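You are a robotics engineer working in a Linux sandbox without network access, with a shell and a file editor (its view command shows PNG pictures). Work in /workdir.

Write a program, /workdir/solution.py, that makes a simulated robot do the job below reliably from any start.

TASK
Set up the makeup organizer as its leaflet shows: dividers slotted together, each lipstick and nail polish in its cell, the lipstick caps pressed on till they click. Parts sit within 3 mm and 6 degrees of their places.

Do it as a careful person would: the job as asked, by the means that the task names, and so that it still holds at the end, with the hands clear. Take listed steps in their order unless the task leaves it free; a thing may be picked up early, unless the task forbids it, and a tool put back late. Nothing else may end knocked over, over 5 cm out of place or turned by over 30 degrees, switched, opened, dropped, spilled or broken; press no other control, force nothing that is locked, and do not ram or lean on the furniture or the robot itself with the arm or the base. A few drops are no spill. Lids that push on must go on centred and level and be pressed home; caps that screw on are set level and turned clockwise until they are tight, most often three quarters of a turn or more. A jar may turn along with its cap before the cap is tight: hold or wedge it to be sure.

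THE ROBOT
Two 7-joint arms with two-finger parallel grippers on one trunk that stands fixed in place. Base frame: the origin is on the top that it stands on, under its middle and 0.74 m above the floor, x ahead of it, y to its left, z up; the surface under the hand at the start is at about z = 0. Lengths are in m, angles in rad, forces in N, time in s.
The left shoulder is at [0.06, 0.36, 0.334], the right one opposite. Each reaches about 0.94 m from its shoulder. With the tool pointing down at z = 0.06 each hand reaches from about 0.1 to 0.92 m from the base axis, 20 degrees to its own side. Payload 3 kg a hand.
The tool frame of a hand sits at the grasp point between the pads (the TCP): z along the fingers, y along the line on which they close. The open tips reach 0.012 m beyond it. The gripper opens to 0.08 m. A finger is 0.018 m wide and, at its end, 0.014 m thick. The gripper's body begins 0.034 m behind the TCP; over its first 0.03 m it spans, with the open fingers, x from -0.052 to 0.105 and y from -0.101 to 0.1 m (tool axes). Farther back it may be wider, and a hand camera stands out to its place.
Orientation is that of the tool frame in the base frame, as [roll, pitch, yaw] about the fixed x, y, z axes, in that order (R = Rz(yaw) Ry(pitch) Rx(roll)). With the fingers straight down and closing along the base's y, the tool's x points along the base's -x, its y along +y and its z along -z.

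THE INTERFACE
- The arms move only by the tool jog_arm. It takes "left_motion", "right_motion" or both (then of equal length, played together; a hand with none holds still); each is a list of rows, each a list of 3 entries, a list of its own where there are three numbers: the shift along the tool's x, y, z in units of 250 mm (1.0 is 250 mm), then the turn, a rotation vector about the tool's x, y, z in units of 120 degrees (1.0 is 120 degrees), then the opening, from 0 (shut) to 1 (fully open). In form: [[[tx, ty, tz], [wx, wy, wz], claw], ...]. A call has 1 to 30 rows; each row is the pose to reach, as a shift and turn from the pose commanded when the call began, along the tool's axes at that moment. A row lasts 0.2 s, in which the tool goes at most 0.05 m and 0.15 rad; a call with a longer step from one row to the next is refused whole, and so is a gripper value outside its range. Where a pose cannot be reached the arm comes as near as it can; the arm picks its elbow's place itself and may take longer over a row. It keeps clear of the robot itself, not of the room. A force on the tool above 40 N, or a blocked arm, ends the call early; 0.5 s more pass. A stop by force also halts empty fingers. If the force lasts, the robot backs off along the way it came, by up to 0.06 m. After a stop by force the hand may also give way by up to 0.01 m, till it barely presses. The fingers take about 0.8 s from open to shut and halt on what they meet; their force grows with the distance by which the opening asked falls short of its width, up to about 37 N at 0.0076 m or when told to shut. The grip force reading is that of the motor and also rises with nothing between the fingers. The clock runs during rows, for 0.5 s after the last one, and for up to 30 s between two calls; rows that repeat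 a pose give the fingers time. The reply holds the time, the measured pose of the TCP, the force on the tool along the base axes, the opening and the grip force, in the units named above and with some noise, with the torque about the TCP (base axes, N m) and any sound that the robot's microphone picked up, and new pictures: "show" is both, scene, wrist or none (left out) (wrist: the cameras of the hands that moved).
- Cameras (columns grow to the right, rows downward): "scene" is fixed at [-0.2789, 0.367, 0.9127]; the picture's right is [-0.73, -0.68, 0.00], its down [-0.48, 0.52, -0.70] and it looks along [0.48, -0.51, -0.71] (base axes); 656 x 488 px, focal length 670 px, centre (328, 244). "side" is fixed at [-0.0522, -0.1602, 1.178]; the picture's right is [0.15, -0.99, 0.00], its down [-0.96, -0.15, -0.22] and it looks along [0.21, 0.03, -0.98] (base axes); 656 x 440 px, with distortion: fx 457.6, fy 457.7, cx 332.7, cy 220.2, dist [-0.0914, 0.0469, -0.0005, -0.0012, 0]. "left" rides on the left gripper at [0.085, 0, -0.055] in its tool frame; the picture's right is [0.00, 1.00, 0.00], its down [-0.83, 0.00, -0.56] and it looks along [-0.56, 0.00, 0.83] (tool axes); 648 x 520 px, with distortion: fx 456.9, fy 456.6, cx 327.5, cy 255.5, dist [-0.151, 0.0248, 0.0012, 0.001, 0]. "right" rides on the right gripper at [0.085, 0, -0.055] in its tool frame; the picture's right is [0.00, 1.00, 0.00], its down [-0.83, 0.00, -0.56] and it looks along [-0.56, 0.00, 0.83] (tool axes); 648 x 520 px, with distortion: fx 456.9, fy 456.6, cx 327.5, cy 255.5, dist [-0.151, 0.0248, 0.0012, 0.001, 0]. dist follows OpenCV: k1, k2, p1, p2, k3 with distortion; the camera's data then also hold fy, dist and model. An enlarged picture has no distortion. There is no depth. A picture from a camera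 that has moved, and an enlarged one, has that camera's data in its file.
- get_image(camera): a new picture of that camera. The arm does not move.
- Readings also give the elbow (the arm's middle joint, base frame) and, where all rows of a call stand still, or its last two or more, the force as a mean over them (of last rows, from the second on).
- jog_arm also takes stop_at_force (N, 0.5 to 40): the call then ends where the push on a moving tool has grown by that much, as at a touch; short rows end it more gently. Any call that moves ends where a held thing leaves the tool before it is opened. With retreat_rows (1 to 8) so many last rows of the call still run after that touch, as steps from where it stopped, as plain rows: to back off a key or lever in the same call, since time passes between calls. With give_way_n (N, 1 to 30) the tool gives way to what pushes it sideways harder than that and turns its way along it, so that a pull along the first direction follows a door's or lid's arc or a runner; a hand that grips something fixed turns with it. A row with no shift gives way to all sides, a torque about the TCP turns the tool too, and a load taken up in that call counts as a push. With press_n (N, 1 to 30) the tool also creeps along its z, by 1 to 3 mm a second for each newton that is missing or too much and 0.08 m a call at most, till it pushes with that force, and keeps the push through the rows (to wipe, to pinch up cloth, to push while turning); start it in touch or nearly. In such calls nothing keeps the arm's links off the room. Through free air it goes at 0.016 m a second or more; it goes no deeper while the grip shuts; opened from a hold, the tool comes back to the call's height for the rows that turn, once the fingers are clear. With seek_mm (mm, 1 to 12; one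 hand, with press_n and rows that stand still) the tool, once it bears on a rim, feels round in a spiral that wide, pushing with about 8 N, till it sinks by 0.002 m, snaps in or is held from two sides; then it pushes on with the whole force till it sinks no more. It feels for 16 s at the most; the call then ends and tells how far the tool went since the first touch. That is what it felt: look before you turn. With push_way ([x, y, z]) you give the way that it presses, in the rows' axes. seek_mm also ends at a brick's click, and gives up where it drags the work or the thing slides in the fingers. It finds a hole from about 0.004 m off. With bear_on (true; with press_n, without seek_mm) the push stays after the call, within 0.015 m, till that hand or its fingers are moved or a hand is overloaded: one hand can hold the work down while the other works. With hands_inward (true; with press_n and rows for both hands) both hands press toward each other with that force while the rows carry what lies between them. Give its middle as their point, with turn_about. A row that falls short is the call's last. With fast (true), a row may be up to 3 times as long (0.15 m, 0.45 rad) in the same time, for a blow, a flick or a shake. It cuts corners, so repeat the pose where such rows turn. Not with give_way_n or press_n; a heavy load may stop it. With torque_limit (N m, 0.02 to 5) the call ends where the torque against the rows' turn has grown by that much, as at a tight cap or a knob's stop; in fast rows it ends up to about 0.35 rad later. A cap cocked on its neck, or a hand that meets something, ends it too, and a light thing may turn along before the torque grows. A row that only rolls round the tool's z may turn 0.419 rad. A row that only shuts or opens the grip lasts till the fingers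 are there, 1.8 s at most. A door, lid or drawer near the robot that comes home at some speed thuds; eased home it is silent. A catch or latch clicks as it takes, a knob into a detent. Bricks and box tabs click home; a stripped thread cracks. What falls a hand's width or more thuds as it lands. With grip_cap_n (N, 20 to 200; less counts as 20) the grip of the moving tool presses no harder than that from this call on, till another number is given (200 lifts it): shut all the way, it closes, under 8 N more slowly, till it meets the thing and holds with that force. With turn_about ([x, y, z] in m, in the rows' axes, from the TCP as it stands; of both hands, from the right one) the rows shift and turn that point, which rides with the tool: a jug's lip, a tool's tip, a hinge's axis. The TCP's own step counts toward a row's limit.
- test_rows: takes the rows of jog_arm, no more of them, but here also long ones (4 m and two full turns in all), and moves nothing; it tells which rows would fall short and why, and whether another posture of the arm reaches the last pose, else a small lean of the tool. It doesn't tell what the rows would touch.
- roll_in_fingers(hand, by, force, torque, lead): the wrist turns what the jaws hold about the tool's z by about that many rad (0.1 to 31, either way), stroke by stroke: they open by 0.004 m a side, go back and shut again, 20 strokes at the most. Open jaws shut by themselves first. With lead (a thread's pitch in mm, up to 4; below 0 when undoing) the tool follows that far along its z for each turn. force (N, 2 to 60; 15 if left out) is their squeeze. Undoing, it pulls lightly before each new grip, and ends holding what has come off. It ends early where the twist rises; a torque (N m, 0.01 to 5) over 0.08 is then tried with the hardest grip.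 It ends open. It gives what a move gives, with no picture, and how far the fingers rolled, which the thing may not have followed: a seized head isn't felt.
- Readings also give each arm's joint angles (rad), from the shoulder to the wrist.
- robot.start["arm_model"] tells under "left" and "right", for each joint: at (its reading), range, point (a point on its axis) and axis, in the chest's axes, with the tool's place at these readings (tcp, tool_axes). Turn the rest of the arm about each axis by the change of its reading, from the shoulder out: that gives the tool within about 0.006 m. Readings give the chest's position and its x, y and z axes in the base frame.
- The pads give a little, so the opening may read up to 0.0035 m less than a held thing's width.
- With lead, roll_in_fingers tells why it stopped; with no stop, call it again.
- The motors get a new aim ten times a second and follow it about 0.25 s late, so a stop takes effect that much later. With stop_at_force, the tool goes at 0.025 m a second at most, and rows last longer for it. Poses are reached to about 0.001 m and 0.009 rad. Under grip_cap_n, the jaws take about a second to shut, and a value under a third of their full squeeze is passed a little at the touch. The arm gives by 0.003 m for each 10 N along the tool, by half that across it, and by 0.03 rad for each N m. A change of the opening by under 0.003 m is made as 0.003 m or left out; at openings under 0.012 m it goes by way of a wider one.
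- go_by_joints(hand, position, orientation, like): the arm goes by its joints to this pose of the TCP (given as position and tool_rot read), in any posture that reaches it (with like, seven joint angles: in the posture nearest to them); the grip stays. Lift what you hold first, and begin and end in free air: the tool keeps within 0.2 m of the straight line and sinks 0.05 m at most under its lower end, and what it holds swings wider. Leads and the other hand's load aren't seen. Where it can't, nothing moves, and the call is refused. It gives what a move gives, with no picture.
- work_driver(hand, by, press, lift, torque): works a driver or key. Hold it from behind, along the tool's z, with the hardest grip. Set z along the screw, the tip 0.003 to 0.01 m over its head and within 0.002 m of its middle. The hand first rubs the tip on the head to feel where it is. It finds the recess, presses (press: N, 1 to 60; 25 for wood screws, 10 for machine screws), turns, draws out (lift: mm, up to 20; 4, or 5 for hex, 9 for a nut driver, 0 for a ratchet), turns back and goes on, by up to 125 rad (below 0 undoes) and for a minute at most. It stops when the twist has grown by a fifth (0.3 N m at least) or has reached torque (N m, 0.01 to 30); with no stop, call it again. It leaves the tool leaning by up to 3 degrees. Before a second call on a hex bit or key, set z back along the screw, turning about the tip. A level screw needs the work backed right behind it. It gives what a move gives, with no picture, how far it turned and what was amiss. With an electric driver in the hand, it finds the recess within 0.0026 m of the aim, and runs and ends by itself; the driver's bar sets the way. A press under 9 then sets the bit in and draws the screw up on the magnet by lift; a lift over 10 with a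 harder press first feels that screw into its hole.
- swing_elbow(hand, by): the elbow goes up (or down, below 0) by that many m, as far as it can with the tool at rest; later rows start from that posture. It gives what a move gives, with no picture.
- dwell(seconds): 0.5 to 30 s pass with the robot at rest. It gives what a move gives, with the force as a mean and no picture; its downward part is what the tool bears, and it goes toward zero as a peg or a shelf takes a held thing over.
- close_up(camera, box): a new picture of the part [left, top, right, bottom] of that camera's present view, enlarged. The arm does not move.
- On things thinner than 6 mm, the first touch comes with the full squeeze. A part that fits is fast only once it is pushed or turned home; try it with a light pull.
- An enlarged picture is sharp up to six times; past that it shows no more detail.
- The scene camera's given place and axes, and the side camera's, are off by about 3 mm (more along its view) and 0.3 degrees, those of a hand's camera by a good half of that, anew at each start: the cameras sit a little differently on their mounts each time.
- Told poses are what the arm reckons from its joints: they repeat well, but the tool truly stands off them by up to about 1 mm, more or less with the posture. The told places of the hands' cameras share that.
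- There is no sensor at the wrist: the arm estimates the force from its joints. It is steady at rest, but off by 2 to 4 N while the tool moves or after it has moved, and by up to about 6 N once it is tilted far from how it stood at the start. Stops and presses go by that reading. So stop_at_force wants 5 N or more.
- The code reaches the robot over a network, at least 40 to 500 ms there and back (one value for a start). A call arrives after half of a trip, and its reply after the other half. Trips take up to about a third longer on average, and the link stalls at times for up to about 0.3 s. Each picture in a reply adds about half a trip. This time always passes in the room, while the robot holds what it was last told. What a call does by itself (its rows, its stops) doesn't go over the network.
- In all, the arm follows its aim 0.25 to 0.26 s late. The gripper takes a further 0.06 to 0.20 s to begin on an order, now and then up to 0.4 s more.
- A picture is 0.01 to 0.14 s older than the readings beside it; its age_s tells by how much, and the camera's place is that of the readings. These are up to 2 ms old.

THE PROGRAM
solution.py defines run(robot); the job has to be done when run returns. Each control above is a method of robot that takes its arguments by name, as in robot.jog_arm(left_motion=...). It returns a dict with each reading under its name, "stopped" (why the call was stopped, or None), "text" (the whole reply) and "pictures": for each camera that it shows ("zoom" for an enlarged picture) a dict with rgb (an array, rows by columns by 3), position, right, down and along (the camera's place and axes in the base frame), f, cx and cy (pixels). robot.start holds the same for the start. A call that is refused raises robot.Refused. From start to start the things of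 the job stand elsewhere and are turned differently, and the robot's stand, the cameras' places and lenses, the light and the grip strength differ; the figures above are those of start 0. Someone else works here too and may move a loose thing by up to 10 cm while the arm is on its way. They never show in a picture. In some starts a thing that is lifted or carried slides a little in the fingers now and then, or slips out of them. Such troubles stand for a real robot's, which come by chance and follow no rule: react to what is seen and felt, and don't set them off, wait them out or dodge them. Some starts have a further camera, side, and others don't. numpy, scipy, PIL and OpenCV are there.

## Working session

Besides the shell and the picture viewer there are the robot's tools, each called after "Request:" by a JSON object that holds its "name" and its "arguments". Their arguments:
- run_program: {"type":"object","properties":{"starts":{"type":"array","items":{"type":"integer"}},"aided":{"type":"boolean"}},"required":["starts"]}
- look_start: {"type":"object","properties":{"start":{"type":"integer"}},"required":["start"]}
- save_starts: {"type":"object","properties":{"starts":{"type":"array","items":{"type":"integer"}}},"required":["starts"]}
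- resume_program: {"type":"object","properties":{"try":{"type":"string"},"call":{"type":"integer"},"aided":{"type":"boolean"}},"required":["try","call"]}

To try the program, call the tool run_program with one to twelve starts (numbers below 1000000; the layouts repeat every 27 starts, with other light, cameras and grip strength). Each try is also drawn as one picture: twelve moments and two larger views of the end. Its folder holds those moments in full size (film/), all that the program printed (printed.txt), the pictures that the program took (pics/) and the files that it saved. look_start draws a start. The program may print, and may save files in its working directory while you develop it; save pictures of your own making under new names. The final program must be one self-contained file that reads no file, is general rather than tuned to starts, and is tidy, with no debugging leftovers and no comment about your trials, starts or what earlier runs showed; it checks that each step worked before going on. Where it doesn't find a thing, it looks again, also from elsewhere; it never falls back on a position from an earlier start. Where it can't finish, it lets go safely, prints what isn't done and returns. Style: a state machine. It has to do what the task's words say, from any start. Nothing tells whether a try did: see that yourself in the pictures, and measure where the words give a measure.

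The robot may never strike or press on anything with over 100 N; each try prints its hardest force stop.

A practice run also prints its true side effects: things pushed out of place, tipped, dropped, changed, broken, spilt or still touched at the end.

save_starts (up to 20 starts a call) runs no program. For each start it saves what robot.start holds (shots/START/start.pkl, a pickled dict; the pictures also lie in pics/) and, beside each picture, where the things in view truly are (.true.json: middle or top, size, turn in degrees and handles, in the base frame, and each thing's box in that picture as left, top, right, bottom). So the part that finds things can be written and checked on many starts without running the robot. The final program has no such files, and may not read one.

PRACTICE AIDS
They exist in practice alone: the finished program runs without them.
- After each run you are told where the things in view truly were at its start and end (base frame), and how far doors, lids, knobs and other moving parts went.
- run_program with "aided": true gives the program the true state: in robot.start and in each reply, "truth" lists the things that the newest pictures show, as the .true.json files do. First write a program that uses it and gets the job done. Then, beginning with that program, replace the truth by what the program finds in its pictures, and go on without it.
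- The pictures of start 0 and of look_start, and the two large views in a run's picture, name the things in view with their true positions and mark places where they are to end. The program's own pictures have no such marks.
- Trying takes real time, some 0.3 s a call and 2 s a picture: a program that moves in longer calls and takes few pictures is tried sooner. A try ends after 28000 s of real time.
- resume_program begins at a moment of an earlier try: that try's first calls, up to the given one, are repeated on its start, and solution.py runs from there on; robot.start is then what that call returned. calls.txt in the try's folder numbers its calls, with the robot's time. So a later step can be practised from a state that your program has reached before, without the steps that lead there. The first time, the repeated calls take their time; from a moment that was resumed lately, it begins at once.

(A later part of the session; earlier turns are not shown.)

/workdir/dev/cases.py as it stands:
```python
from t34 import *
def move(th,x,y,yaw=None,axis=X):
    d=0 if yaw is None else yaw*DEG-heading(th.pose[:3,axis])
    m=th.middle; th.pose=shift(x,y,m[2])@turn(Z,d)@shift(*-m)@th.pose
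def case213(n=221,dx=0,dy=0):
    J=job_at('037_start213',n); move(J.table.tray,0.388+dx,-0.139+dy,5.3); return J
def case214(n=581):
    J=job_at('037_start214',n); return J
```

```bash
cd /workdir; cmp solution.py tmp/solution_035.py && echo same; ls; ls dev dev/src; wc -l dev/src/*.py; diff -rq dev/src tmp/src_035
```

```text
same
__pycache__
dev
pics
runs
shots
solution.py
start0
tmp
dev:
allt.pkl
base0.py
build.sh
cal.pkl
cal2.pkl
cases.py
col.pkl
col.py
dbg.py
dims.py
ed.py
ends.py
exp1.py
exp10.py
exp11.py
exp12.py
exp13.py
exp2.py
exp3.py
exp4.py
exp5.py
exp6.py
exp7.py
exp8.py
exp9.py
expc.py
kin0.py
km.py
lg
lib.py
load.py
meas.py
mkheld.py
mont.py
off.py
py
resume.py
show.py
sm
src
src_old
stats.py
t1.py
t10.py
t11.py
t12.py
t13.py
t14.py
t15.py
t16.py
t17.py
t18.py
t19.py
t2.py
t20.py
t21.py
t22.py
t23.py
t24.py
t25.py
t26.py
t27.py
t28.py
t3.py
t30.py
t31.py
t32.py
t33.py
t34.py
t35.py
t36.py
t37.py
t38.py
t4.py
t40.py
t41.py
t42.py
t5.py
t50.py
t51.py
t52.py
t6.py
t60.py
t7.py
t8.py
t9.py
zm.py

dev/src:
a_geom.py
b_arm.py
c_drive.py
d_things.py
e_see.py
f_find.py
g_plan.py
h_job.py
   107 dev/src/a_geom.py
   383 dev/src/b_arm.py
   129 dev/src/c_drive.py
   295 dev/src/d_things.py
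   381 dev/src/e_see.py
   331 dev/src/f_find.py
   421 dev/src/g_plan.py
   556 dev/src/h_job.py
  2603 total
Files dev/src/g_plan.py and tmp/src_035/g_plan.py differ
Files dev/src/h_job.py and tmp/src_035/h_job.py differ
```

```bash
cd /workdir/dev; cat t60.py; cat ends.py; head -30 meas.py; cat build.sh
```

```text
# teleporting play-through that uses the job's own states
from cases import *
def play2(J,limit=45):
    T=J.table; out=[]
    for p in T.parts: p.examined=True
    for step in range(limit):
        place=next((p for p in J.places if not p.is_done()),None)
        if place is None: return True,out
        placed=[p.occupant() for p in J.places]; things=[p for p in place.parts if p in T.parts and p not in placed]
        t0=time.time(); J.approaches=0
        try:
            st=J.fetch(things,place); room=st==J.make_room
            if room: st=st()
        except Setback as e: return False,out+[str(e)]
        if st==J.draw_out: return False,out+['draw '+J.cramped[0].name]
        th,arm,pl,P=J.grasp.thing,J.arm,J.place,J.planner(); J.picks[th]+=1
        if th is T.tray:
            th.pose=shift(*J.step)@th.pose; out.append('SLIDE for %s %s %s tilt %.0f (%.0fs)'%(J.cramped[0].name,(J.step[:2]*1e3).round(),arm.name[0],tilt(J.grasp.pose)/DEG,time.time()-t0)); continue
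        put=pl and P.put_in(arm,J.grasp,pl)
        if put:
            th.put_on(T.tray,pl.nearest_pose(th))
            if pl.kind==CAP: T.parts.remove(th); pl.lipstick.become(CAPPED)
        else:
            use,put=P.put_aside(arm,J.grasp,pl)
            if put is None: return False,out+['no put']
            th.put_on(None,put.pose@J.grasp.hold)
            out.append('%s%s u%.1f (%.0fs)'%('CLEAR ' if room else 'EARLY '*(pl is None),th.name[-8:],use,time.time()-t0))
    return False,out+['endless']
def c214():
    J=job_at('037_start214',610); cap=[p for p in J.table.parts if p.kind==CAP][0]
    cap.pose=shift(0.14,-0.262,0)@cap.set_down(turn(Z,57*DEG)@turn(Y,90*DEG)); return J
def last_state(run): return int(sorted(glob.glob('/workdir/runs/%s/s*.pkl'%run))[-1][-8:-4])
CASES={'213':case213,'214':c214,'162':lambda:job_at('033_start162',923),'166':lambda:job_at('033_start166',389),'168':lambda:job_at('033_start168',1065),'160':lambda:job_at('033_start160',980)}
def one(k): return k,play2(CASES[k]())
if __name__=='__main__':
    with mp.Pool(2) as P:
        for r in P.imap(one,sys.argv[1:] or CASES): print(*r,flush=True)
# ends.py PREFIX: the last inspection picture of each try, cut to the tray
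import sys,glob,json,cv2,numpy as np,os
tiles=[]
for d in sorted(glob.glob('/workdir/runs/%s*'%sys.argv[1])):
    fs=sorted(glob.glob(d+'/pics/*.png'),key=lambda f:int(os.path.basename(f).split('_')[0]))
    z=[f for f in fs if 'zoom' in f][-2:]
    im=np.hstack([cv2.resize(cv2.imread(f),(320,256),interpolation=cv2.INTER_AREA) for f in z])
    cv2.putText(im,d.split('start')[-1],(4,20),0,0.7,(0,255,255),2); tiles.append(im)
while len(tiles)%2: tiles.append(0*tiles[0])
rows=[np.hstack(tiles[k:k+2]) for k in range(0,len(tiles),2)]
cv2.imwrite('/workdir/tmp/m.png',np.vstack(rows))
# rows: start; tray x y yaw; long; 3 shorts (x y yaw); then per colour lipstick x y, polish x y yaw   (mm, degrees)
import sys,numpy as np
for line in open(sys.argv[1]):
    v=[float(x) for x in line.split()]; s=int(v[0]); T=np.array(v[1:3]); a=v[3]; r=np.radians(a)
    R=np.array([[np.cos(r),-np.sin(r)],[np.sin(r),np.cos(r)]]); loc=lambda p:(np.array(p)-T)@R
    w=lambda d,p:abs((d+p/2)%p-p/2); e=[];t=[]
    e.append(('long',np.linalg.norm(loc(v[4:6])-(0,-4)))); t.append(w(v[6]-a,180))
    for k in range(3):
        p=loc(v[7+3*k:9+3*k]); e.append(('short',np.linalg.norm(p-(round(p[0]/40)*40,0)))); t.append(w(v[9+3*k]-a-90,360))
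    for k,x in enumerate((-60,-20,20,60)):
        u=v[16+5*k:21+5*k]; e+= [('lip%d'%k,np.linalg.norm(loc(u[:2])-(x,-20))),('pol%d'%k,np.linalg.norm(loc(u[2:4])-(x,16)))]; t.append(w(u[4]-a,90))
    n,m=max(e,key=lambda x:x[1]); print(s,'worst %.1f mm (%s), %.0f deg'%(m,n,max(t)))
#!/bin/bash
# build.sh files...
cd /workdir/dev; cat "$@" > ../solution.py; python3 -m py_compile ../solution.py
```

```bash
cd /workdir/dev; cat src/g_plan.py
```

```text
# ---------------------------------------------------------------- where the parts belong, and how to get them there

COLUMNS = dict(zip(COLOURS, (-60, -20, 20, 60)))
CAP_SEAT, CAP_LOOSE = 35.8 * MM, 10 * MM
# A hand that leans more than the second angle hides the lipstick under the cap from its own camera.
MOST_TILT, MOST_CAP_TILT, MOST_DIVIDER_TILT = 62 * DEG, 54 * DEG, 40 * DEG
TOLERANCE = {LONG: (2.2 * MM, 3 * DEG), SHORT: (2.2 * MM, 4 * DEG), LIPSTICK: (2.3 * MM, 4 * DEG),
             POLISH: (2.9 * MM, 5 * DEG), CAP: (9 * MM, 10 * DEG)}


class Place:
    """A place in the tray, whose label is at -y. A cap's place is on the lipstick in that cell."""

    def __init__(self, table, kind, colour, x, y, yaws):
        self.table, self.kind, self.colour = table, kind, colour
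        self.local, self.yaws = shift(x * MM, y * MM, SEAT[TRAY]), yaws
        self.parts = [part for part in table.parts if part.kind == kind and part.colour in (None, colour)]
        self.lipstick = next((part for part in table.parts
                              if kind == CAP and (part.kind, part.colour) == (LIPSTICK, colour)), None)
        self.release_height = CAP_LOOSE if kind == CAP else 0
        self.most_tilt = {CAP: MOST_CAP_TILT, LONG: MOST_DIVIDER_TILT, SHORT: MOST_DIVIDER_TILT}.get(kind, MOST_TILT)
        self.name = "cap of the " + self.lipstick.name if kind == CAP else self.parts[0].name

    def poses(self):
        seat = self.table.tray.pose @ self.local
        if self.kind == CAP:
            seat = make_pose(apply(self.lipstick.pose, (0, 0, CAP_SEAT)), seat[:3, :3])
        return [seat @ turn(Z, yaw) for yaw in self.yaws]

    def suits(self, grasp):
        return tilt(self.poses()[0] @ inverse(grasp.hold)) < self.most_tilt

    def filled(self):
        """A stand-in for what will be in this place."""
        thing = Thing(CAPPED if self.kind == CAP else self.kind, self.colour)
        thing.base, thing.local = self.table.tray, self.local @ turn(Z, self.yaws[0])
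        return thing

    def nearest_pose(self, thing):
        """The pose in this place that a thing gets to with the least turn."""
        pose = min(self.poses(), key=lambda pose: norm(twist_between(pose, thing.pose)[3:]))
        return pose @ turn(Z, twist_between(pose, thing.pose)[5]) if thing.is_round else pose

    def miss(self, thing):
        """How far a thing is from this place: its middle in metres, and its turn in radians."""
        pose = self.nearest_pose(thing)
        return norm(thing.middle - apply(pose, thing.shape.middle)), norm(twist_between(pose, thing.pose)[3:])

    def holds(self, part):
        return part in self.parts and (np.array(self.miss(part)) < TOLERANCE[self.kind]).all()

    def is_ready(self):
        return self.table.tray.pose is not None and (self.kind != CAP or self.lipstick.base is self.table.tray)

    def occupant(self):
        return next((part for part in self.table.riders(self.table.tray) if self.is_ready() and self.holds(part)), None)

    def is_done(self):
        return self.lipstick.kind == CAPPED if self.kind == CAP else self.occupant() is not None


def leaflet_places(table):
    """The places in the order of the leaflet's steps."""
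    return ([Place(table, LONG, None, 0, -4, (0, math.pi))]
            + [Place(table, SHORT, None, x, 0, (math.pi / 2,)) for x in (0, -40, 40)]
            + [Place(table, LIPSTICK, colour, x, -20, CIRCLE) for colour, x in COLUMNS.items()]
            + [Place(table, CAP, colour, x, -20, CIRCLE) for colour, x in COLUMNS.items()]
            + [Place(table, POLISH, colour, x, 16, CIRCLE[::6]) for colour, x in COLUMNS.items()])


HOVER = 0.085
PITCHES = np.radians([0, 12, -12, 25, -25, 38, -34, -39, 46, 52, 60])
RELEASE_PLAY, FINGER_TIP, FINGER_HALF_WIDTH = 7 * MM, 12 * MM, 9 * MM
TABLE_MARGIN, FOOT_MARGIN, MOST_RISE = 2.5 * MM, 33 * MM, 6.5 * MM
DRAW, SLIDES = 0.04, (0.04, 0.08, 0.12)
EASY_POSTURE, AWKWARD_POSTURE = 0.25, 2.2

# Where the fingers may take each kind: towards the camera and up from the foot, the width there (all mm), the cost.
GRIPS = {LONG: [(20, 28, 4, 0), (-20, 28, 4, 0.6), (58, 28, 4, 0.8), (-58, 28, 4, 1.2)],
         SHORT: [(-18, 28, 4, 0), (18, 28, 4, 0.5)],
         LIPSTICK: [(0, 53, 17.8, 0), (0, 29, 23.6, 0.3)], POLISH: [(0, 54, 17.4, 0), (0, 65, 17.4, 0.3)],
         CAPPED: [(0, 63, 24, 0), (0, 29, 24, 0.3)],
         CAP: [(0, 27, 23.7, 0), (0, 17, 23.7, 0.2), (0, 7, 23.7, 0.4)]}
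# A divider that lies flat is taken across its width and stood on end, so that it can then be taken by its faces.
EDGE_GRIPS = {LONG: [(x, 14, 28, 0) for x in (-62, 62)] + [(x, 14, 28, 0.6) for x in (-20, 20)],
              SHORT: [(x, 14, 28, 0) for x in (-22, 22)]}
# A lying thing may be taken a little askew, for the closing fingers turn it square.
SKEW_GRIPS = {LIPSTICK: (0, 24, 23.6, 0.4), CAPPED: (0, 35, 24, 0.4), POLISH: (0, 18, 31.8, 0.8),
              CAP: (0, 17, 23.7, 0.2)}
SKEWS, SKEW_LENGTH = np.radians([0, 11, -11, 22, -22]), 35 * MM
# A lying cap may also be taken by its ends or across its corners: the turn from the usual grip, and the grip.
END_GRIPS = [(90, (0, 17.3, 34.6, 0.8)), (55, (0, 17.3, 41.5, 2.5)), (-55, (0, 17.3, 41.5, 2.5))]
# The tray is pinched by the wall of a cell: where (mm), and the turn of the fingers.
WALL_GRIPS = ([(x, y, yaw) for x in COLUMNS.values() for y in (-39, 39) for yaw in (0, 180)]
              + [(x, y, yaw) for x in (-83, 83) for y in (-20, 16) for yaw in (-90, 90)])
WALL_GRIP_HEIGHT, WALL_THICKNESS = 35 * MM, 9.9 * MM

Grasp = collections.namedtuple("Grasp", "cost thing pose hold width opening")
Reach = collections.namedtuple("Reach", "cost arm pose joints way")
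Pick = collections.namedtuple("Pick", "cost grasp reach")


def tightness(gap):
    return 80 * max(0, 0.009 - gap)


def tilt(pose):
    """The angle between a tool and straight down."""
    return math.acos(np.clip(-pose[Z, Z], -1, 1))


def stages(step):
    """The shifts that lead along a step."""
    return line_between(np.eye(4), shift(*step), 0.01)


def around(balls, point, distance=0.3):
    return balls[norm(balls[:, :3] - point) < distance + balls[:, 3]]


def grip_frames(thing):
    """The most upright tool poses that take a thing, each with the width, the cost and a skew."""
    pose, found = thing.pose, []
    if thing.kind == TRAY:
        return [(pose @ shift(x * MM, y * MM, WALL_GRIP_HEIGHT) @ turn(Z, yaw * DEG) @ TOOL_DOWN, WALL_THICKNESS, 0, 0)
                for x, y, yaw in WALL_GRIPS]
    if thing.is_divider:
        lines = [side * pose[:3, Z if thing.lies_flat else Y] for side in (-1, 1)]
    elif abs(pose[Z, Z]) > 0.995:
        lines = rot(Z, CIRCLE + heading(pose[:3, X]))[..., X]
    else:
        lines = [side * unit(np.cross(pose[:3, Z], UP)) for side in (-1, 1)]
    grips = list(itertools.product(lines, (EDGE_GRIPS if thing.lies_flat else GRIPS)[thing.kind], [0]))
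    if thing.kind in SKEW_GRIPS and abs(pose[Z, Z]) < 0.2:
        grips += itertools.product(lines, [SKEW_GRIPS[thing.kind]], SKEWS)
        grips += [(rot(Z, yaw * DEG) @ line, grip, 0) for line in lines for yaw, grip in END_GRIPS if thing.kind == CAP]
    for closing, (x, z, width, cost), skew in grips:
        down = unit(closing * closing[Z] - UP)
        axes = np.column_stack([np.cross(closing, down), closing, down])
        side = math.copysign(1, axes[:, X] @ pose[:3, X])
        found.append((make_pose(apply(pose, (side * x * MM, 0, z * MM)), axes), width * MM, cost + 3 * abs(skew), skew))
    return found


class Planner:
    """Chooses how to take a thing and where to let go of it. It holds for one state of the table."""

    def __init__(self, room, shunned):
        self.room, self.table, self.shunned = room, room.table, shunned
        self.reaches, self.puts = {}, {}

    def reach(self, arm, pose, way=UP):
        """How an arm comes down to a tool pose along a straight way, or None."""
        key = (arm.name, way is UP, *pose.round(3).ravel())
        if key not in self.reaches:
            self.reaches[key] = self.room.best_posture(arm, [above(pose, HOVER, way), pose], shun=self.shunned)
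        return self.reaches[key] and Reach(self.reaches[key][0], arm, pose, self.reaches[key][1], way)

    def upright_reach(self, arm, grasp):
        fingers, foot = hand_boxes(grasp.opening)[5:7], arm.balls()[BALL_LINK == 0]
        return box_gap(fingers, above(grasp.pose, HOVER), foot) > FOOT_MARGIN and self.reach(arm, grasp.pose)

    def slanting_reach(self, arm, grasp):
        """Close to its own foot an arm has no room to rise straight up, but it can come in the way its hand leans."""
        way = UP - unit(grasp.pose[:3, Z] * (1, 1, 0))
        if tilt(grasp.pose) < 5 * DEG or norm((grasp.pose[:3, 3] - arm.shoulder)[:2]) > 0.25:
            return None
        reach = self.reach(arm, grasp.pose, way)
        if reach:
            balls = around(self.room.obstacles(grasp.thing), grasp.thing.middle)
            for pose in line_between(grasp.pose, above(grasp.pose, HOVER, way), 0.01):
                gaps = self.room.hand_gap(pose, grasp.opening, balls), grasp.thing.gap_to(pose @ grasp.hold, balls)
                if min(gaps) < 2 * MM:
                    return None
        return reach and reach._replace(cost=reach.cost + 0.5)

    def grasps(self, thing, obstacles=None):
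        """The grasps that the surroundings leave room for, the best first."""
        room, own, found = self.room, thing.balls(), []
        balls = around(room.obstacles() if obstacles is None else obstacles, thing.middle)
        is_propped = thing.middle[Z] > 25 * MM and not (thing.stands or thing.lies_flat)
        for (frame, width, cost, skew), pitch, least_rise in itertools.product(
                grip_frames(thing), PITCHES, (0, MOST_RISE) if is_propped else (0,)):
            square = frame @ turn(Y, pitch)
            if thing.lies_flat:
                square = above(square, FINGER_TIP * math.cos(pitch) + FINGER_HALF_WIDTH * abs(math.sin(pitch)) + MM / 2)
            rise = max(least_rise, TABLE_MARGIN - room.hand_height(square, width + 0.02))
            square = above(square, rise)
            if rise > MOST_RISE or box_gap(hand_boxes(width + 3 * MM), square, own) < 0.8 * MM:
                continue
            pose = make_pose(square[:3, 3], rot(Z, skew) @ square[:3, :3])
            span = width * math.cos(skew) + SKEW_LENGTH * abs(math.sin(skew))
            gap, opening = max((room.hand_gap(pose, span + play, balls), span + play) for play in (0.009, 0.018))
            hold = inverse(square) @ thing.pose
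            if thing.is_round:
                by_ends = abs(hold[Y, Z]) > 0.95
                hold = hold @ turn(Z, heading(hold[Z, :3]) if by_ends else heading(hold[Y, :3]) - math.pi / 2)
            if gap > 2 * MM:
                cost += 0.5 * abs(pitch) + tightness(gap) + least_rise / MOST_RISE
                found.append(Grasp(cost, thing, pose, hold, width, opening))
        return sorted(found, key=lambda grasp: grasp.cost)

    def picks(self, grasps, bound=lambda: np.inf):
        """The grasps that an arm can reach, for as long as they may cost less than the bound."""
        for grasp in grasps:
            if grasp.cost + EASY_POSTURE > bound():
                return
            for arm in self.room.arms:
                reach = self.upright_reach(arm, grasp) or self.slanting_reach(arm, grasp)
                if reach and grasp.cost + reach.cost < bound():
                    yield Pick(grasp.cost + reach.cost, grasp, reach)

    def can_take(self, thing, obstacles=None):
        return any(self.picks(self.grasps(thing, obstacles)))

    def can_fill(self, place):
        return any(self.picks(filter(place.suits, self.grasps(place.filled()))))

    def put(self, arm, grasp, goals, least_gap):
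        """The easiest way to bring a held thing to one of the goals, or None."""
        room, opening, options, best = self.room, grasp.width + RELEASE_PLAY, [], None
        poses = [goal @ inverse(grasp.hold) for goal in goals]
        least_height = TABLE_MARGIN - (5 if grasp.thing.is_divider else 1) * MM
        if tilt(poses[0]) > MOST_TILT or room.hand_height(poses[0], opening) < least_height:
            return None
        balls = around(room.obstacles(grasp.thing), goals[0][:3, 3])
        for pose in poses:
            gap = room.hand_gap(pose, opening, balls)
            if gap > least_gap:
                options.append((tightness(gap) + tilt(pose), pose))
        for cost, pose in sorted(options, key=lambda option: option[0]):
            if best and cost + EASY_POSTURE > best.cost:
                break
            reach = self.reach(arm, pose)
            if reach and (best is None or cost + reach.cost < best.cost):
                best = reach._replace(cost=cost + reach.cost)
        return best

    def put_in(self, arm, grasp, place):
        key = (arm.name, place, *grasp.hold.round(3).ravel())
        if key not in self.puts:
            goals = [above(pose, place.release_height) for pose in place.poses()]
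            self.puts[key] = self.put(arm, grasp, goals, 1.2 * MM) if place.suits(grasp) else None
        return self.puts[key]

    def direct_pick(self, things, place, good_enough=0.0):
        """The best pick from which one of the things can go straight to the place, or None."""
        best = Pick(np.inf, None, None)
        grasps = sorted((grasp for thing in things for grasp in self.grasps(thing)), key=lambda grasp: grasp.cost)
        grasps = [grasp for grasp in grasps if place.suits(grasp)]
        for pick in self.picks(grasps, lambda: best.cost - EASY_POSTURE if best.cost > good_enough else 0):
            put = self.put_in(pick.reach.arm, pick.grasp, place)
            if put and pick.cost + put.cost < best.cost:
                best = pick._replace(cost=pick.cost + put.cost)
        return best if best.grasp else None

    def press(self, thing, top, arm_at_hand):
        """The easiest way to set the shut fingers on the top of a thing, flat if it can be, or None."""
        balls, yaws = self.room.obstacles(thing), heading(self.table.tray.pose[:3, X]) + CIRCLE[::2]
        for pitches in ([0], [12, -12], [25, -25], [38]):
            poses = [shift(*top) @ turn(Z, yaw) @ TOOL_DOWN @ turn(Y, pitch * DEG)
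                     @ shift(np.sign(pitch) * FINGER_HALF_WIDTH, 0, -FINGER_TIP) for yaw in yaws for pitch in pitches]
            reaches = [self.reach(arm, pose) for pose in poses if self.room.hand_gap(pose, 0, balls) > 3 * MM
                       for arm in self.room.arms]
            if any(reaches):
                return min(filter(None, reaches), key=lambda reach: reach.cost + (reach.arm is not arm_at_hand))
        return None

    def draw(self, thing):
        """A way to pin a wedged part down with the shut fingers, with the step that draws it out, or None."""
        skin, balls = thing.skin, around(self.room.obstacles(thing), thing.middle)
        crest = skin[skin[:, Z] > skin[:, Z].max() - 2 * MM]
        for top in crest.mean(0), crest[0], crest[-1]:
            reach = self.press(thing, top, None)
            options = []
            for step in rot(Z, CIRCLE)[..., X] * DRAW if reach else ():
                moves = stages(step)
                if min(self.room.hand_gap(move @ reach.pose, 0, balls) for move in moves) > 1 * MM:
                    options.append((sum(thing.gap_to(move @ thing.pose, balls) for move in moves), step))
            if options:
                return reach, max(options, key=lambda option: option[0])[1]
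        return None

    def slide(self, things):
        """A pick of the tray, with a step that slides it to where one of the things can be taken, or None."""
        room, tray = self.room, self.table.tray
        balls = room.obstacles(tray, *self.table.riders(tray))
        picks = sorted(itertools.islice(self.picks(self.grasps(tray)), 60), key=lambda pick: pick.cost)
        for length in SLIDES if picks else ():
            for step, pick in itertools.product(self.helpful_steps(things, length, balls), picks):
                pose, moves = pick.grasp.pose, stages(step)
                if min(room.hand_gap(move @ pose, pick.grasp.opening, balls) for move in moves) > 2 * MM:
                    poses = [above(pose, HOVER), pose, moves[-1] @ pose, above(moves[-1] @ pose, HOVER)]
                    found = room.best_posture(pick.reach.arm, poses, shun=self.shunned)
                    if found:
                        return pick._replace(reach=pick.reach._replace(joints=found[1], way=UP)), step
        return None

    def helpful_steps(self, things, length, balls):
        """The steps of the tray that meet none of the balls and let one of the things be taken, the best first."""
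        tray, start, found = self.table.tray, self.table.tray.pose, []
        least_gap = min(tray.gap_to(start, balls) - 1 * MM, 5 * MM)
        for step in rot(Z, CIRCLE[::2])[..., X] * length:
            if min(tray.gap_to(move @ start, balls) for move in stages(step)) > least_gap:
                tray.pose = shift(*step) @ start
                grasps = sorted((grasp for thing in things for grasp in self.grasps(thing)), key=lambda g: g.cost)
                if any(self.picks(grasps)):
                    found.append((len(grasps), step))
                tray.pose = start
        return [step for _, step in sorted(found, key=lambda option: -option[0])]

    def free_spots(self, thing):
        """Open places on the table, the best first."""
        spots = np.array([(x, y) for x in np.arange(0.2, 0.58, 0.025) for y in np.arange(-0.55, 0.4, 0.025)])
        balls = self.room.obstacles(thing)
        balls = balls[balls[:, Z] < 0.2][::5]
        space = np.array([(norm(balls[:, :2] - spot) - balls[:, 3]).min() for spot in spots]) - thing.shape.radius
        score = np.minimum(space, 0.08) - 0.08 * norm(spots - (0.36, -0.05))
        score[space < 0.015] = -np.inf
        found = []
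        while len(found) < 5 and np.isfinite(score.max()):
            found.append(spots[score.argmax()])
            score[norm(spots - found[-1]) < 0.12] = -np.inf
        return found

    def set_downs(self, arm, grasp):
        """Ways to put a held thing down on an open place: standing if it can be, else lying in one of many turns."""
        thing = grasp.thing
        ways = [np.eye(4)] if thing.kind != CAP or thing.examined else []
        ways += [turn(axis, side * math.pi / 2) for axis in ((Y,) if thing.is_round else (Y, X)) for side in (-1, 1)]
        for way, spot in itertools.product(ways + [grasp.pose @ grasp.hold], self.free_spots(thing)):
            goals = [shift(*spot) @ thing.set_down(turn(Z, yaw) @ way) for yaw in CIRCLE]
            groups = [goals] if way[Z, Z] > 0.5 else [goals[k:k + 3] for k in range(0, len(goals), 3)]
            yield from filter(None, (self.put(arm, grasp, group, 4 * MM) for group in groups))

    def put_as_taken(self, arm, grasp):
        """A way to put a thing down with the hand leaning as when it took it, right below if that is free, or None."""
        thing, balls, taken = grasp.thing, self.room.obstacles(), grasp.pose @ grasp.hold
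        for spot in [thing.middle[:2]] + self.free_spots(thing):
            goals = [shift(*spot) @ thing.set_down(turn(Z, yaw) @ taken) for yaw in CIRCLE]
            for group in (goals[:1], goals) if thing.gap_to(goals[0], balls) > 3 * MM else ():
                put = self.put(arm, grasp, group, 2 * MM)
                if put:
                    return put
        return None

    def put_aside(self, arm, grasp, place):
        """Where to put down a thing that cannot go to its place as it is held, and how much that helps (0 to 2)."""
        thing, best = grasp.thing, (-np.inf, None)
        believed = thing.base, thing.local
        for put in itertools.islice(self.set_downs(arm, grasp), 16):
            thing.put_on(None, put.pose @ grasp.hold)
            pick = place and self.direct_pick([thing], place, 2 * AWKWARD_POSTURE)
            if pick or place is None:
                use = 2 - 0.2 * max(0, pick.cost - 2 * AWKWARD_POSTURE) if pick else 2
            else:
                use = int(best[0] < 1 and (thing.pose[Z, Z] > 0.95 or self.can_stand_up(thing)))
            thing.base, thing.local = believed
            best = max(best, (use - 0.4 * max(0, put.cost - AWKWARD_POSTURE), put), key=lambda option: option[0])
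            if best[0] == 2:
                break
        return best

    def can_stand_up(self, thing):
        return any(self.picks(filter(self.stands_up, self.grasps(thing))))

    def stands_up(self, grasp):
        """Whether a thing that is held so can be put down upright, or on end if it is a divider that lies flat."""
        angles = (-90, 90) if grasp.thing.lies_flat else (0,)
        poses = [grasp.thing.set_down(turn(Y, angle * DEG)) @ inverse(grasp.hold) for angle in angles]
        return any(tilt(pose) < MOST_TILT and self.room.hand_height(pose, grasp.opening) > TABLE_MARGIN - 1 * MM
                   for pose in poses)

    def relay_pick(self, things, place):
        """The best pick from which one of the things can be put down where it is easier to take, or None."""
        best, tried = (-99, None), collections.Counter()
        grasps = [grasp._replace(cost=grasp.cost + (0 if self.stands_up(grasp) else 1.5))
                  for thing in things for grasp in self.grasps(thing)]
        picks = list(itertools.islice(self.picks(sorted(grasps, key=lambda grasp: grasp.cost)), 40))
        for pick in sorted(picks, key=lambda pick: pick.cost):
            sort = (pick.reach.arm, self.stands_up(pick.grasp), *pick.grasp.hold[(Z, X, Z), (Z, Z, X)].round(1))
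            tried[sort] += 1
            if tried[sort] == 1 and len(tried) <= 5:
                best = max(best, (self.put_aside(pick.reach.arm, pick.grasp, place)[0], pick), key=lambda b: b[0])
                if best[0] == 2:
                    break
        return best[1]

    def blockers(self, thing):
        """The fewest parts that have to go for a thing to be taken; those in the tray stay if they can."""
        near = [part for part in self.table.known(thing) if part in self.table.parts
                and not (part.is_divider and part.base) and norm(part.middle - thing.middle) < 0.2]
        if not self.can_take(thing, self.room.obstacles(*near)):
            return []
        for part in sorted(near, key=lambda part: (part.base is None, -norm(part.middle - thing.middle))):
            rest = [other for other in near if other is not part]
            if self.can_take(thing, self.room.obstacles(*rest)):
                near = rest
        return near

    def clearing_pick(self, things, depth=1):
        """A pick that takes away a part that stands in the way of one of the things, or None."""
        blockers = [part for thing in things for part in self.blockers(thing)]
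        for part in sorted(blockers, key=lambda part: part.base is not None):
            pick = self.relay_pick([part], None)
            if pick:
                return pick
        return self.clearing_pick(blockers, depth - 1) if depth else None

    def early_pick(self, places, but):
        """A pick that brings out into the open a part that could not be taken once the tray is full, or None."""
        loose = [part for part in self.table.parts if part.base is None]
        later = np.concatenate([self.room.obstacles(*loose)] + [place.filled().balls() for place in places])
        for part in loose:
            if part not in but and not self.can_take(part, later):
                pick = self.relay_pick([part], None) or self.clearing_pick([part])
                if pick:
                    return pick
        return None
```

```bash
cd /workdir/dev; sed -n 1,300p src/h_job.py
```

```text
# ---------------------------------------------------------------- the job

OVERVIEW = [(0.4, 0.22), (0.15, -0.04), (0.45, -0.1), (0.3, -0.3), (0.2, -0.56), (0.55, -0.55)]
SEARCH_GRID = np.array([(x, y) for x in (0.1, 0.33, 0.56) for y in (-0.7, -0.42, -0.14, 0.14, 0.42)])
CALIBRATION_VIEWS = [(0.17, 0, 0), (0.33, 34, 90), (0.2, 60, 180), (0.2, -12, 270), (0.3, 62, 0), (0.17, 34, 180),
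                     (0.3, -8, 90)]
FAST, SLOW, CREEP = 15 * MM, 3 * MM, 1 * MM
ENTRY, LONG_SLIDE, PINNING = 34 * MM, 8 * MM, 2.5 * MM
NUDGES = np.array([(0, 0), (-1, 0), (1, 0), (0, -1), (0, 1), (-2, 0), (2, 0)])
TRAY_HALVES = [[(x, -0.044, 0), (x + 0.09, 0.044, 0.06)] for x in (-0.09, 0)]
MOST_SETBACKS, MOST_REPEATS, MOST_PICKS, MOST_EARLY_PICKS, MOST_SLIDES = 60, 12, 12, 4, 4


def is_large(change):
    return norm(change[:3]) > 15 * MM or norm(change[3:]) > 12 * DEG


class Job:
    """A state machine: each state is a method that does one step and returns the next state."""

    def __init__(self, robot):
        self.table = Table()
        self.driver = Driver(robot, self.table)
        self.room = self.driver.room
        self.places = leaflet_places(self.table)
        self.place = self.arm = self.grasp = self.target = self.view = self.cramped = self.step = None
        self.setbacks, self.picks, self.early_picks, self.examinations = (collections.Counter() for _ in range(4))
        self.misses = self.approaches = 0
        self.inspected = False

    def run(self):
        """Any error counts as a setback, so that the robot is never left standing with a part in its hand."""
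        state = self.survey
        while state:
            try:
                state = state()
            except Exception as setback:
                print("setback:", setback)
                self.setbacks[str(setback)] += 1
                hopeless = self.setbacks.total() > MOST_SETBACKS or self.setbacks[str(setback)] > MOST_REPEATS
                state = self.give_up if hopeless else self.recover

    # ---- looking

    def planner(self):
        return Planner(self.room, self.driver.shunned)

    def look(self, arm):
        self.view = self.driver.picture(arm)
        self.table.update([self.view])
        return self.view

    def view_of(self, point, distance, arms, pitches=(34, 22, 46, 10), yaws=CIRCLE[::2]):
        """Bring a camera to look at a point and take a picture, or return None."""
        balls, options = self.room.obstacles(), []
        for rank, pitch in enumerate(pitches):
            for arm, yaw in itertools.product(arms, yaws):
                pose = viewing_pose(point, distance, yaw, pitch * DEG)
                if min(self.room.hand_gap(pose, FULL_OPENING, balls), self.room.hand_height(pose, 0) - 0.04) > 0.02:
                    found = self.room.best_posture(arm, [pose], shun=self.driver.shunned)
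                    if found:
                        options.append((found[0] + 0.3 * rank + 0.1 * abs(found[1] - arm.joints).max(), arm, found[1]))
            if any(option[0] < 0.3 * rank + 0.6 for option in options):
                break
        for _, arm, joints in sorted(options, key=lambda option: option[0])[:3]:
            if self.driver.try_to_bring(arm, joints):
                return self.driver.picture(arm)
        return None

    def survey(self):
        left, right = self.driver.arms
        for arm in self.driver.arms:
            self.driver.jog(arm, above(arm.aim, max(0, 0.35 - arm.pose[Z, 3])))
        views = [self.view_of((x, y, 0), 0.46, [left if y > -0.2 else right]) for x, y in OVERVIEW]
        views = [view for view in views if view]
        self.table.update(views)
        self.table.find_wall(views)
        return self.choose

    def calibrate(self):
        tray = self.table.tray
        arm = next(arm for arm in self.driver.arms[::-1] if not arm.calibrated)
        views = [self.view_of(tray.middle, distance, [arm], (pitch, (pitch + 34) / 2),
                              heading(tray.pose[:3, X]) + np.radians([yaw, yaw - 35, yaw + 35]))
                 for distance, pitch, yaw in CALIBRATION_VIEWS]
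        views = [view for view in views if view]
        self.table.find_front(tray, views)
        arm.calibrated = calibrate(arm, views, self.table) < 1.8 * MM
        if not arm.calibrated:
            arm.mount_error = np.eye(4)
            self.table.update(views[-1:])
            raise Setback("the views of the tray disagree")
        return self.choose

    def search(self):
        """Look for what is lost, near where it was first, and each time from other places and with other turns."""
        table, random = self.table, np.random.default_rng(self.setbacks.total())
        near = [thing.last_seen[:2, 3] for thing in table.lost() if thing.last_seen is not None]
        spots = sorted(SEARCH_GRID + random.uniform(-0.06, 0.06, SEARCH_GRID.shape),
                       key=lambda spot: norm(spot - (near[0] if near else OVERVIEW[2])))
        for count, (x, y) in enumerate(near + spots):
            view = self.view_of((x, y, 0), 0.42, self.driver.arms, yaws=random.choice(CIRCLE, 7, replace=False))
            if view:
                table.update([view])
            for part in table.lost() if view and table.tray.pose is not None else ():
                clues = [patch[0] for patch in table.patches(part, [view])[:2]] + [(x, y, 0.02)] * (count < len(near))
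                for clue in clues:
                    if part in table.parts and part.pose is None:
                        self.look_around(part, clue, random.choice(CIRCLE))
            if not table.lost():
                return self.choose
        raise Setback("not found: " + ", ".join(thing.name for thing in table.lost()))

    def look_around(self, part, point, yaw):
        """Look at a point from three sides, from as near as there is room, for a part that may have fallen there."""
        arms, sides = self.driver.arms, yaw + np.radians(np.add.outer((0, 120, 240), (0, 20, -20, 40)))
        views = [self.view_of(point, 0.27, arms, (8, 18), yaws) or self.view_of(point, 0.38, arms, (8, -4, 22), yaws)
                 for yaws in sides]
        views = [view for view in views if view]
        self.table.update(views)
        if len(views) > 1 and part.pose is None:
            places = [place for place in self.places
                      if place.kind == part.kind and place.is_ready() and not (place.is_done() or place.occupant())]
            self.table.find_fallen(part, views, point, [place.poses()[0] for place in places])
            if part.pose is not None and any(place.holds(part) for place in places):
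                part.put_on(self.table.tray, part.pose)

    def examine(self):
        """Look at one end of a cap, to learn which is the open one. Where that fails twice, move it into the open."""
        cap = self.unexamined_caps()[0]
        self.examinations[cap] += 1
        if self.examinations[cap] > 2:
            del self.examinations[cap]
            planner = self.planner()
            pick = planner.relay_pick([cap], None) or planner.clearing_pick([cap])
            if pick:
                return self.begin(pick, None)
            cap.lose()
            raise Setback("a cap can be neither seen nor taken")
        view = self.view_of(cap.middle, 0.19, self.driver.arms, (-4, 6, -14),
                            heading(cap.pose[:3, Z]) + np.radians([0, 180, 25, -25, 155, -155]))
        if view:
            self.table.update([view])
            if self.confirm(cap, [view]):
                self.table.find_mouth(cap, view)
            if cap.examined:
                del self.examinations[cap]
            else:
                self.driver.shunned.append((view.arm.name, view.arm.joints))
        return self.choose

    def unexamined_caps(self):
        return [part for part in self.table.parts if part.kind == CAP and not part.examined]

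    def confirm(self, thing, views):
        """Measure a resting thing. Tells whether the views show it; it is lost if they show that it is not there."""
        table, believed = self.table, thing.pose
        if believed is not None:
            if table.measure(thing, views) > FAIR_FIT:
                return True
            likeness, sights = table.settle(thing, views, 6 * MM)
            if likeness > FAIR_LIKENESS and sights > 0.15:
                return True
            thing.pose = believed
            if judge(thing, views, table.known(thing))[1] < 0.3:
                return False
            thing.lose()
        raise Setback("the %s is not where it was" % thing.name)

    def look_closely(self, arm, thing):
        """Measure a resting thing, after what it rests on, from where the hand is. Tells whether it was seen."""
        view = self.look(arm)
        if thing.base is not None:
            self.confirm(thing.base, [view])
        return self.confirm(thing, [view]) and self.confirm(thing, [self.driver.close_up(view, thing.skin)])

    def look_at_load(self, view):
        arm = view.arm
        self.table.measure_held(arm.load, self.driver.close_up(view, arm.load.skin))

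    # ---- one part

    def choose(self):
        table = self.table
        if table.lost():
            return self.search
        if not all(arm.calibrated for arm in self.driver.arms):
            return self.calibrate
        self.place = place = next((place for place in self.places if not place.is_done()), None)
        if self.arm and self.arm.load:
            self.place = place if place and self.arm.load in place.parts else None
            return self.carry
        if self.unchecked_dividers():
            return self.check_seating
        for self.place in self.places:
            if self.place.kind == CAP and self.place.occupant():
                return self.press
        self.place, placed = place, [other.occupant() for other in self.places]
        for stray in table.strays():
            return self.fetch([stray], place if place and stray in place.parts and stray.kind != CAP else None)
        if not self.inspected and (place is None or any(part not in placed for part in table.riders(table.tray))):
            return self.inspect
        if place is None:
            return self.finish
        if place.kind == CAP and self.unexamined_caps():
            return self.examine
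        return self.fetch([part for part in place.parts if part in table.parts and part not in placed], place)

    def fetch(self, things, place):
        """Go for one of the things. Where the hand has no room at them or at their place, make some first."""
        planner = self.planner()
        pick = place and place.kind not in (LONG, SHORT) and planner.early_pick(self.places, things)
        if pick and self.early_picks[pick.grasp.thing] < MOST_EARLY_PICKS:
            self.early_picks[pick.grasp.thing] += 1
            return self.begin(pick, None)
        pick = place and planner.direct_pick(things, place)
        if not pick and place and not planner.can_fill(place):
            self.cramped = [place.filled()]
            return self.make_room
        pick, self.cramped = pick or planner.relay_pick(things, place), things
        return self.begin(pick, place) if pick else self.make_room

    def make_room(self):
        """Move a loose part away, else slide the tray, else take a part out of it, else draw the cramped one out."""
        planner, things = self.planner(), self.cramped
        loose = [thing for thing in things if thing.base is None and self.picks[thing] < MOST_PICKS]
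        pick = planner.clearing_pick(things)
        if pick and pick.grasp.thing.base is None:
            return self.begin(pick, None)
        if self.driver.shunned:
            self.driver.shunned.clear()
            return self.choose
        slide = self.picks[self.table.tray] < MOST_SLIDES and planner.slide(things)
        if slide:
            pick, self.step = slide
        if slide or (pick and loose):
            return self.begin(pick, None)
        if loose:
            self.cramped = loose
            return self.draw_out
        self.inspected = False
        raise Setback("no room for the hand at the " + things[0].name)

    def begin(self, pick, place):
        if self.picks[pick.grasp.thing] >= MOST_PICKS:
            raise Setback("the %s has been taken too often" % pick.grasp.thing.name)
        self.arm, self.grasp, self.target, self.place = pick.reach.arm, pick.grasp, pick.reach, place
        self.approaches += 1
        if self.approaches % 4 == 0 and self.grasp.thing.base is None:
            self.grasp.thing.lose()
            return self.search
        return self.approach

    def draw_out(self):
        """Pin a part that leaves the fingers no room with their tips, and draw it a little way into the open."""
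        driver, thing = self.driver, self.cramped[0]
        reach, step = self.planner().draw(thing) or (None, None)
        if reach is None:
            thing.lose()
            raise Setback("no way to take the " + thing.name)
        arm = self.arm = reach.arm
        self.picks[thing] += 1
        driver.set_opening(arm, 0)
        driver.bring(arm, reach.joints)
        self.look_closely(arm, thing)
        if driver.feel(arm, above(reach.pose, 5 * MM), SLOW, 12) and not self.sink(reach.pose, -5 * MM, 5):
            driver.jog(arm, above(arm.aim, -PINNING), CREEP)
            driver.feel(arm, shift(*step) @ arm.aim, SLOW, 18)
        self.rise(arm)
        thing.lose()
        return self.search

    def approach(self):
        """Come down to the part in two stages, and aim anew at each."""
        driver, table, arm, grasp, thing = self.driver, self.table, self.arm, self.grasp, self.grasp.thing
        grip = inverse(thing.pose) @ grasp.pose
        driver.set_opening(arm, grasp.opening)
        driver.bring(arm, self.target.joints)
        pose, low = grasp.pose, thing.balls()[:, Z].max() + 12 * MM - self.room.hand_height(grasp.pose, 0)
        for height in (min(max(low, 35 * MM), HOVER), None):
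            if not self.look_closely(arm, thing) and not height:
                driver.shunned.append((arm.name, self.target.joints))
                raise Setback("the %s could not be seen" % thing.name)
            for other in table.known(table.leaflet, thing):
                if height and other.base is None and norm(other.middle - thing.middle) < 0.1:
                    table.measure(other, showing(other, [self.view]))
            change, pose = twist_between(pose, thing.pose @ grip), thing.pose @ grip
            if (is_large(change) or (thing.kind == CAP and self.place and not thing.examined)
                    or self.room.hand_gap(pose, grasp.opening, self.room.obstacles()) < 1.2 * MM):
                raise Setback("things near the %s have moved" % thing.name)
            driver.jog(arm, above(pose, arm.aim[Z, 3] - pose[Z, 3], self.target.way), FAST)
            if height and not driver.feel(arm, above(pose, height, self.target.way), SLOW, 12):
                driver.shunned.append((arm.name, self.target.joints))
                raise Setback("the hand met something above the " + thing.name)
        self.grasp = grasp._replace(pose=pose)
        return self.grip

    def grip(self):
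```

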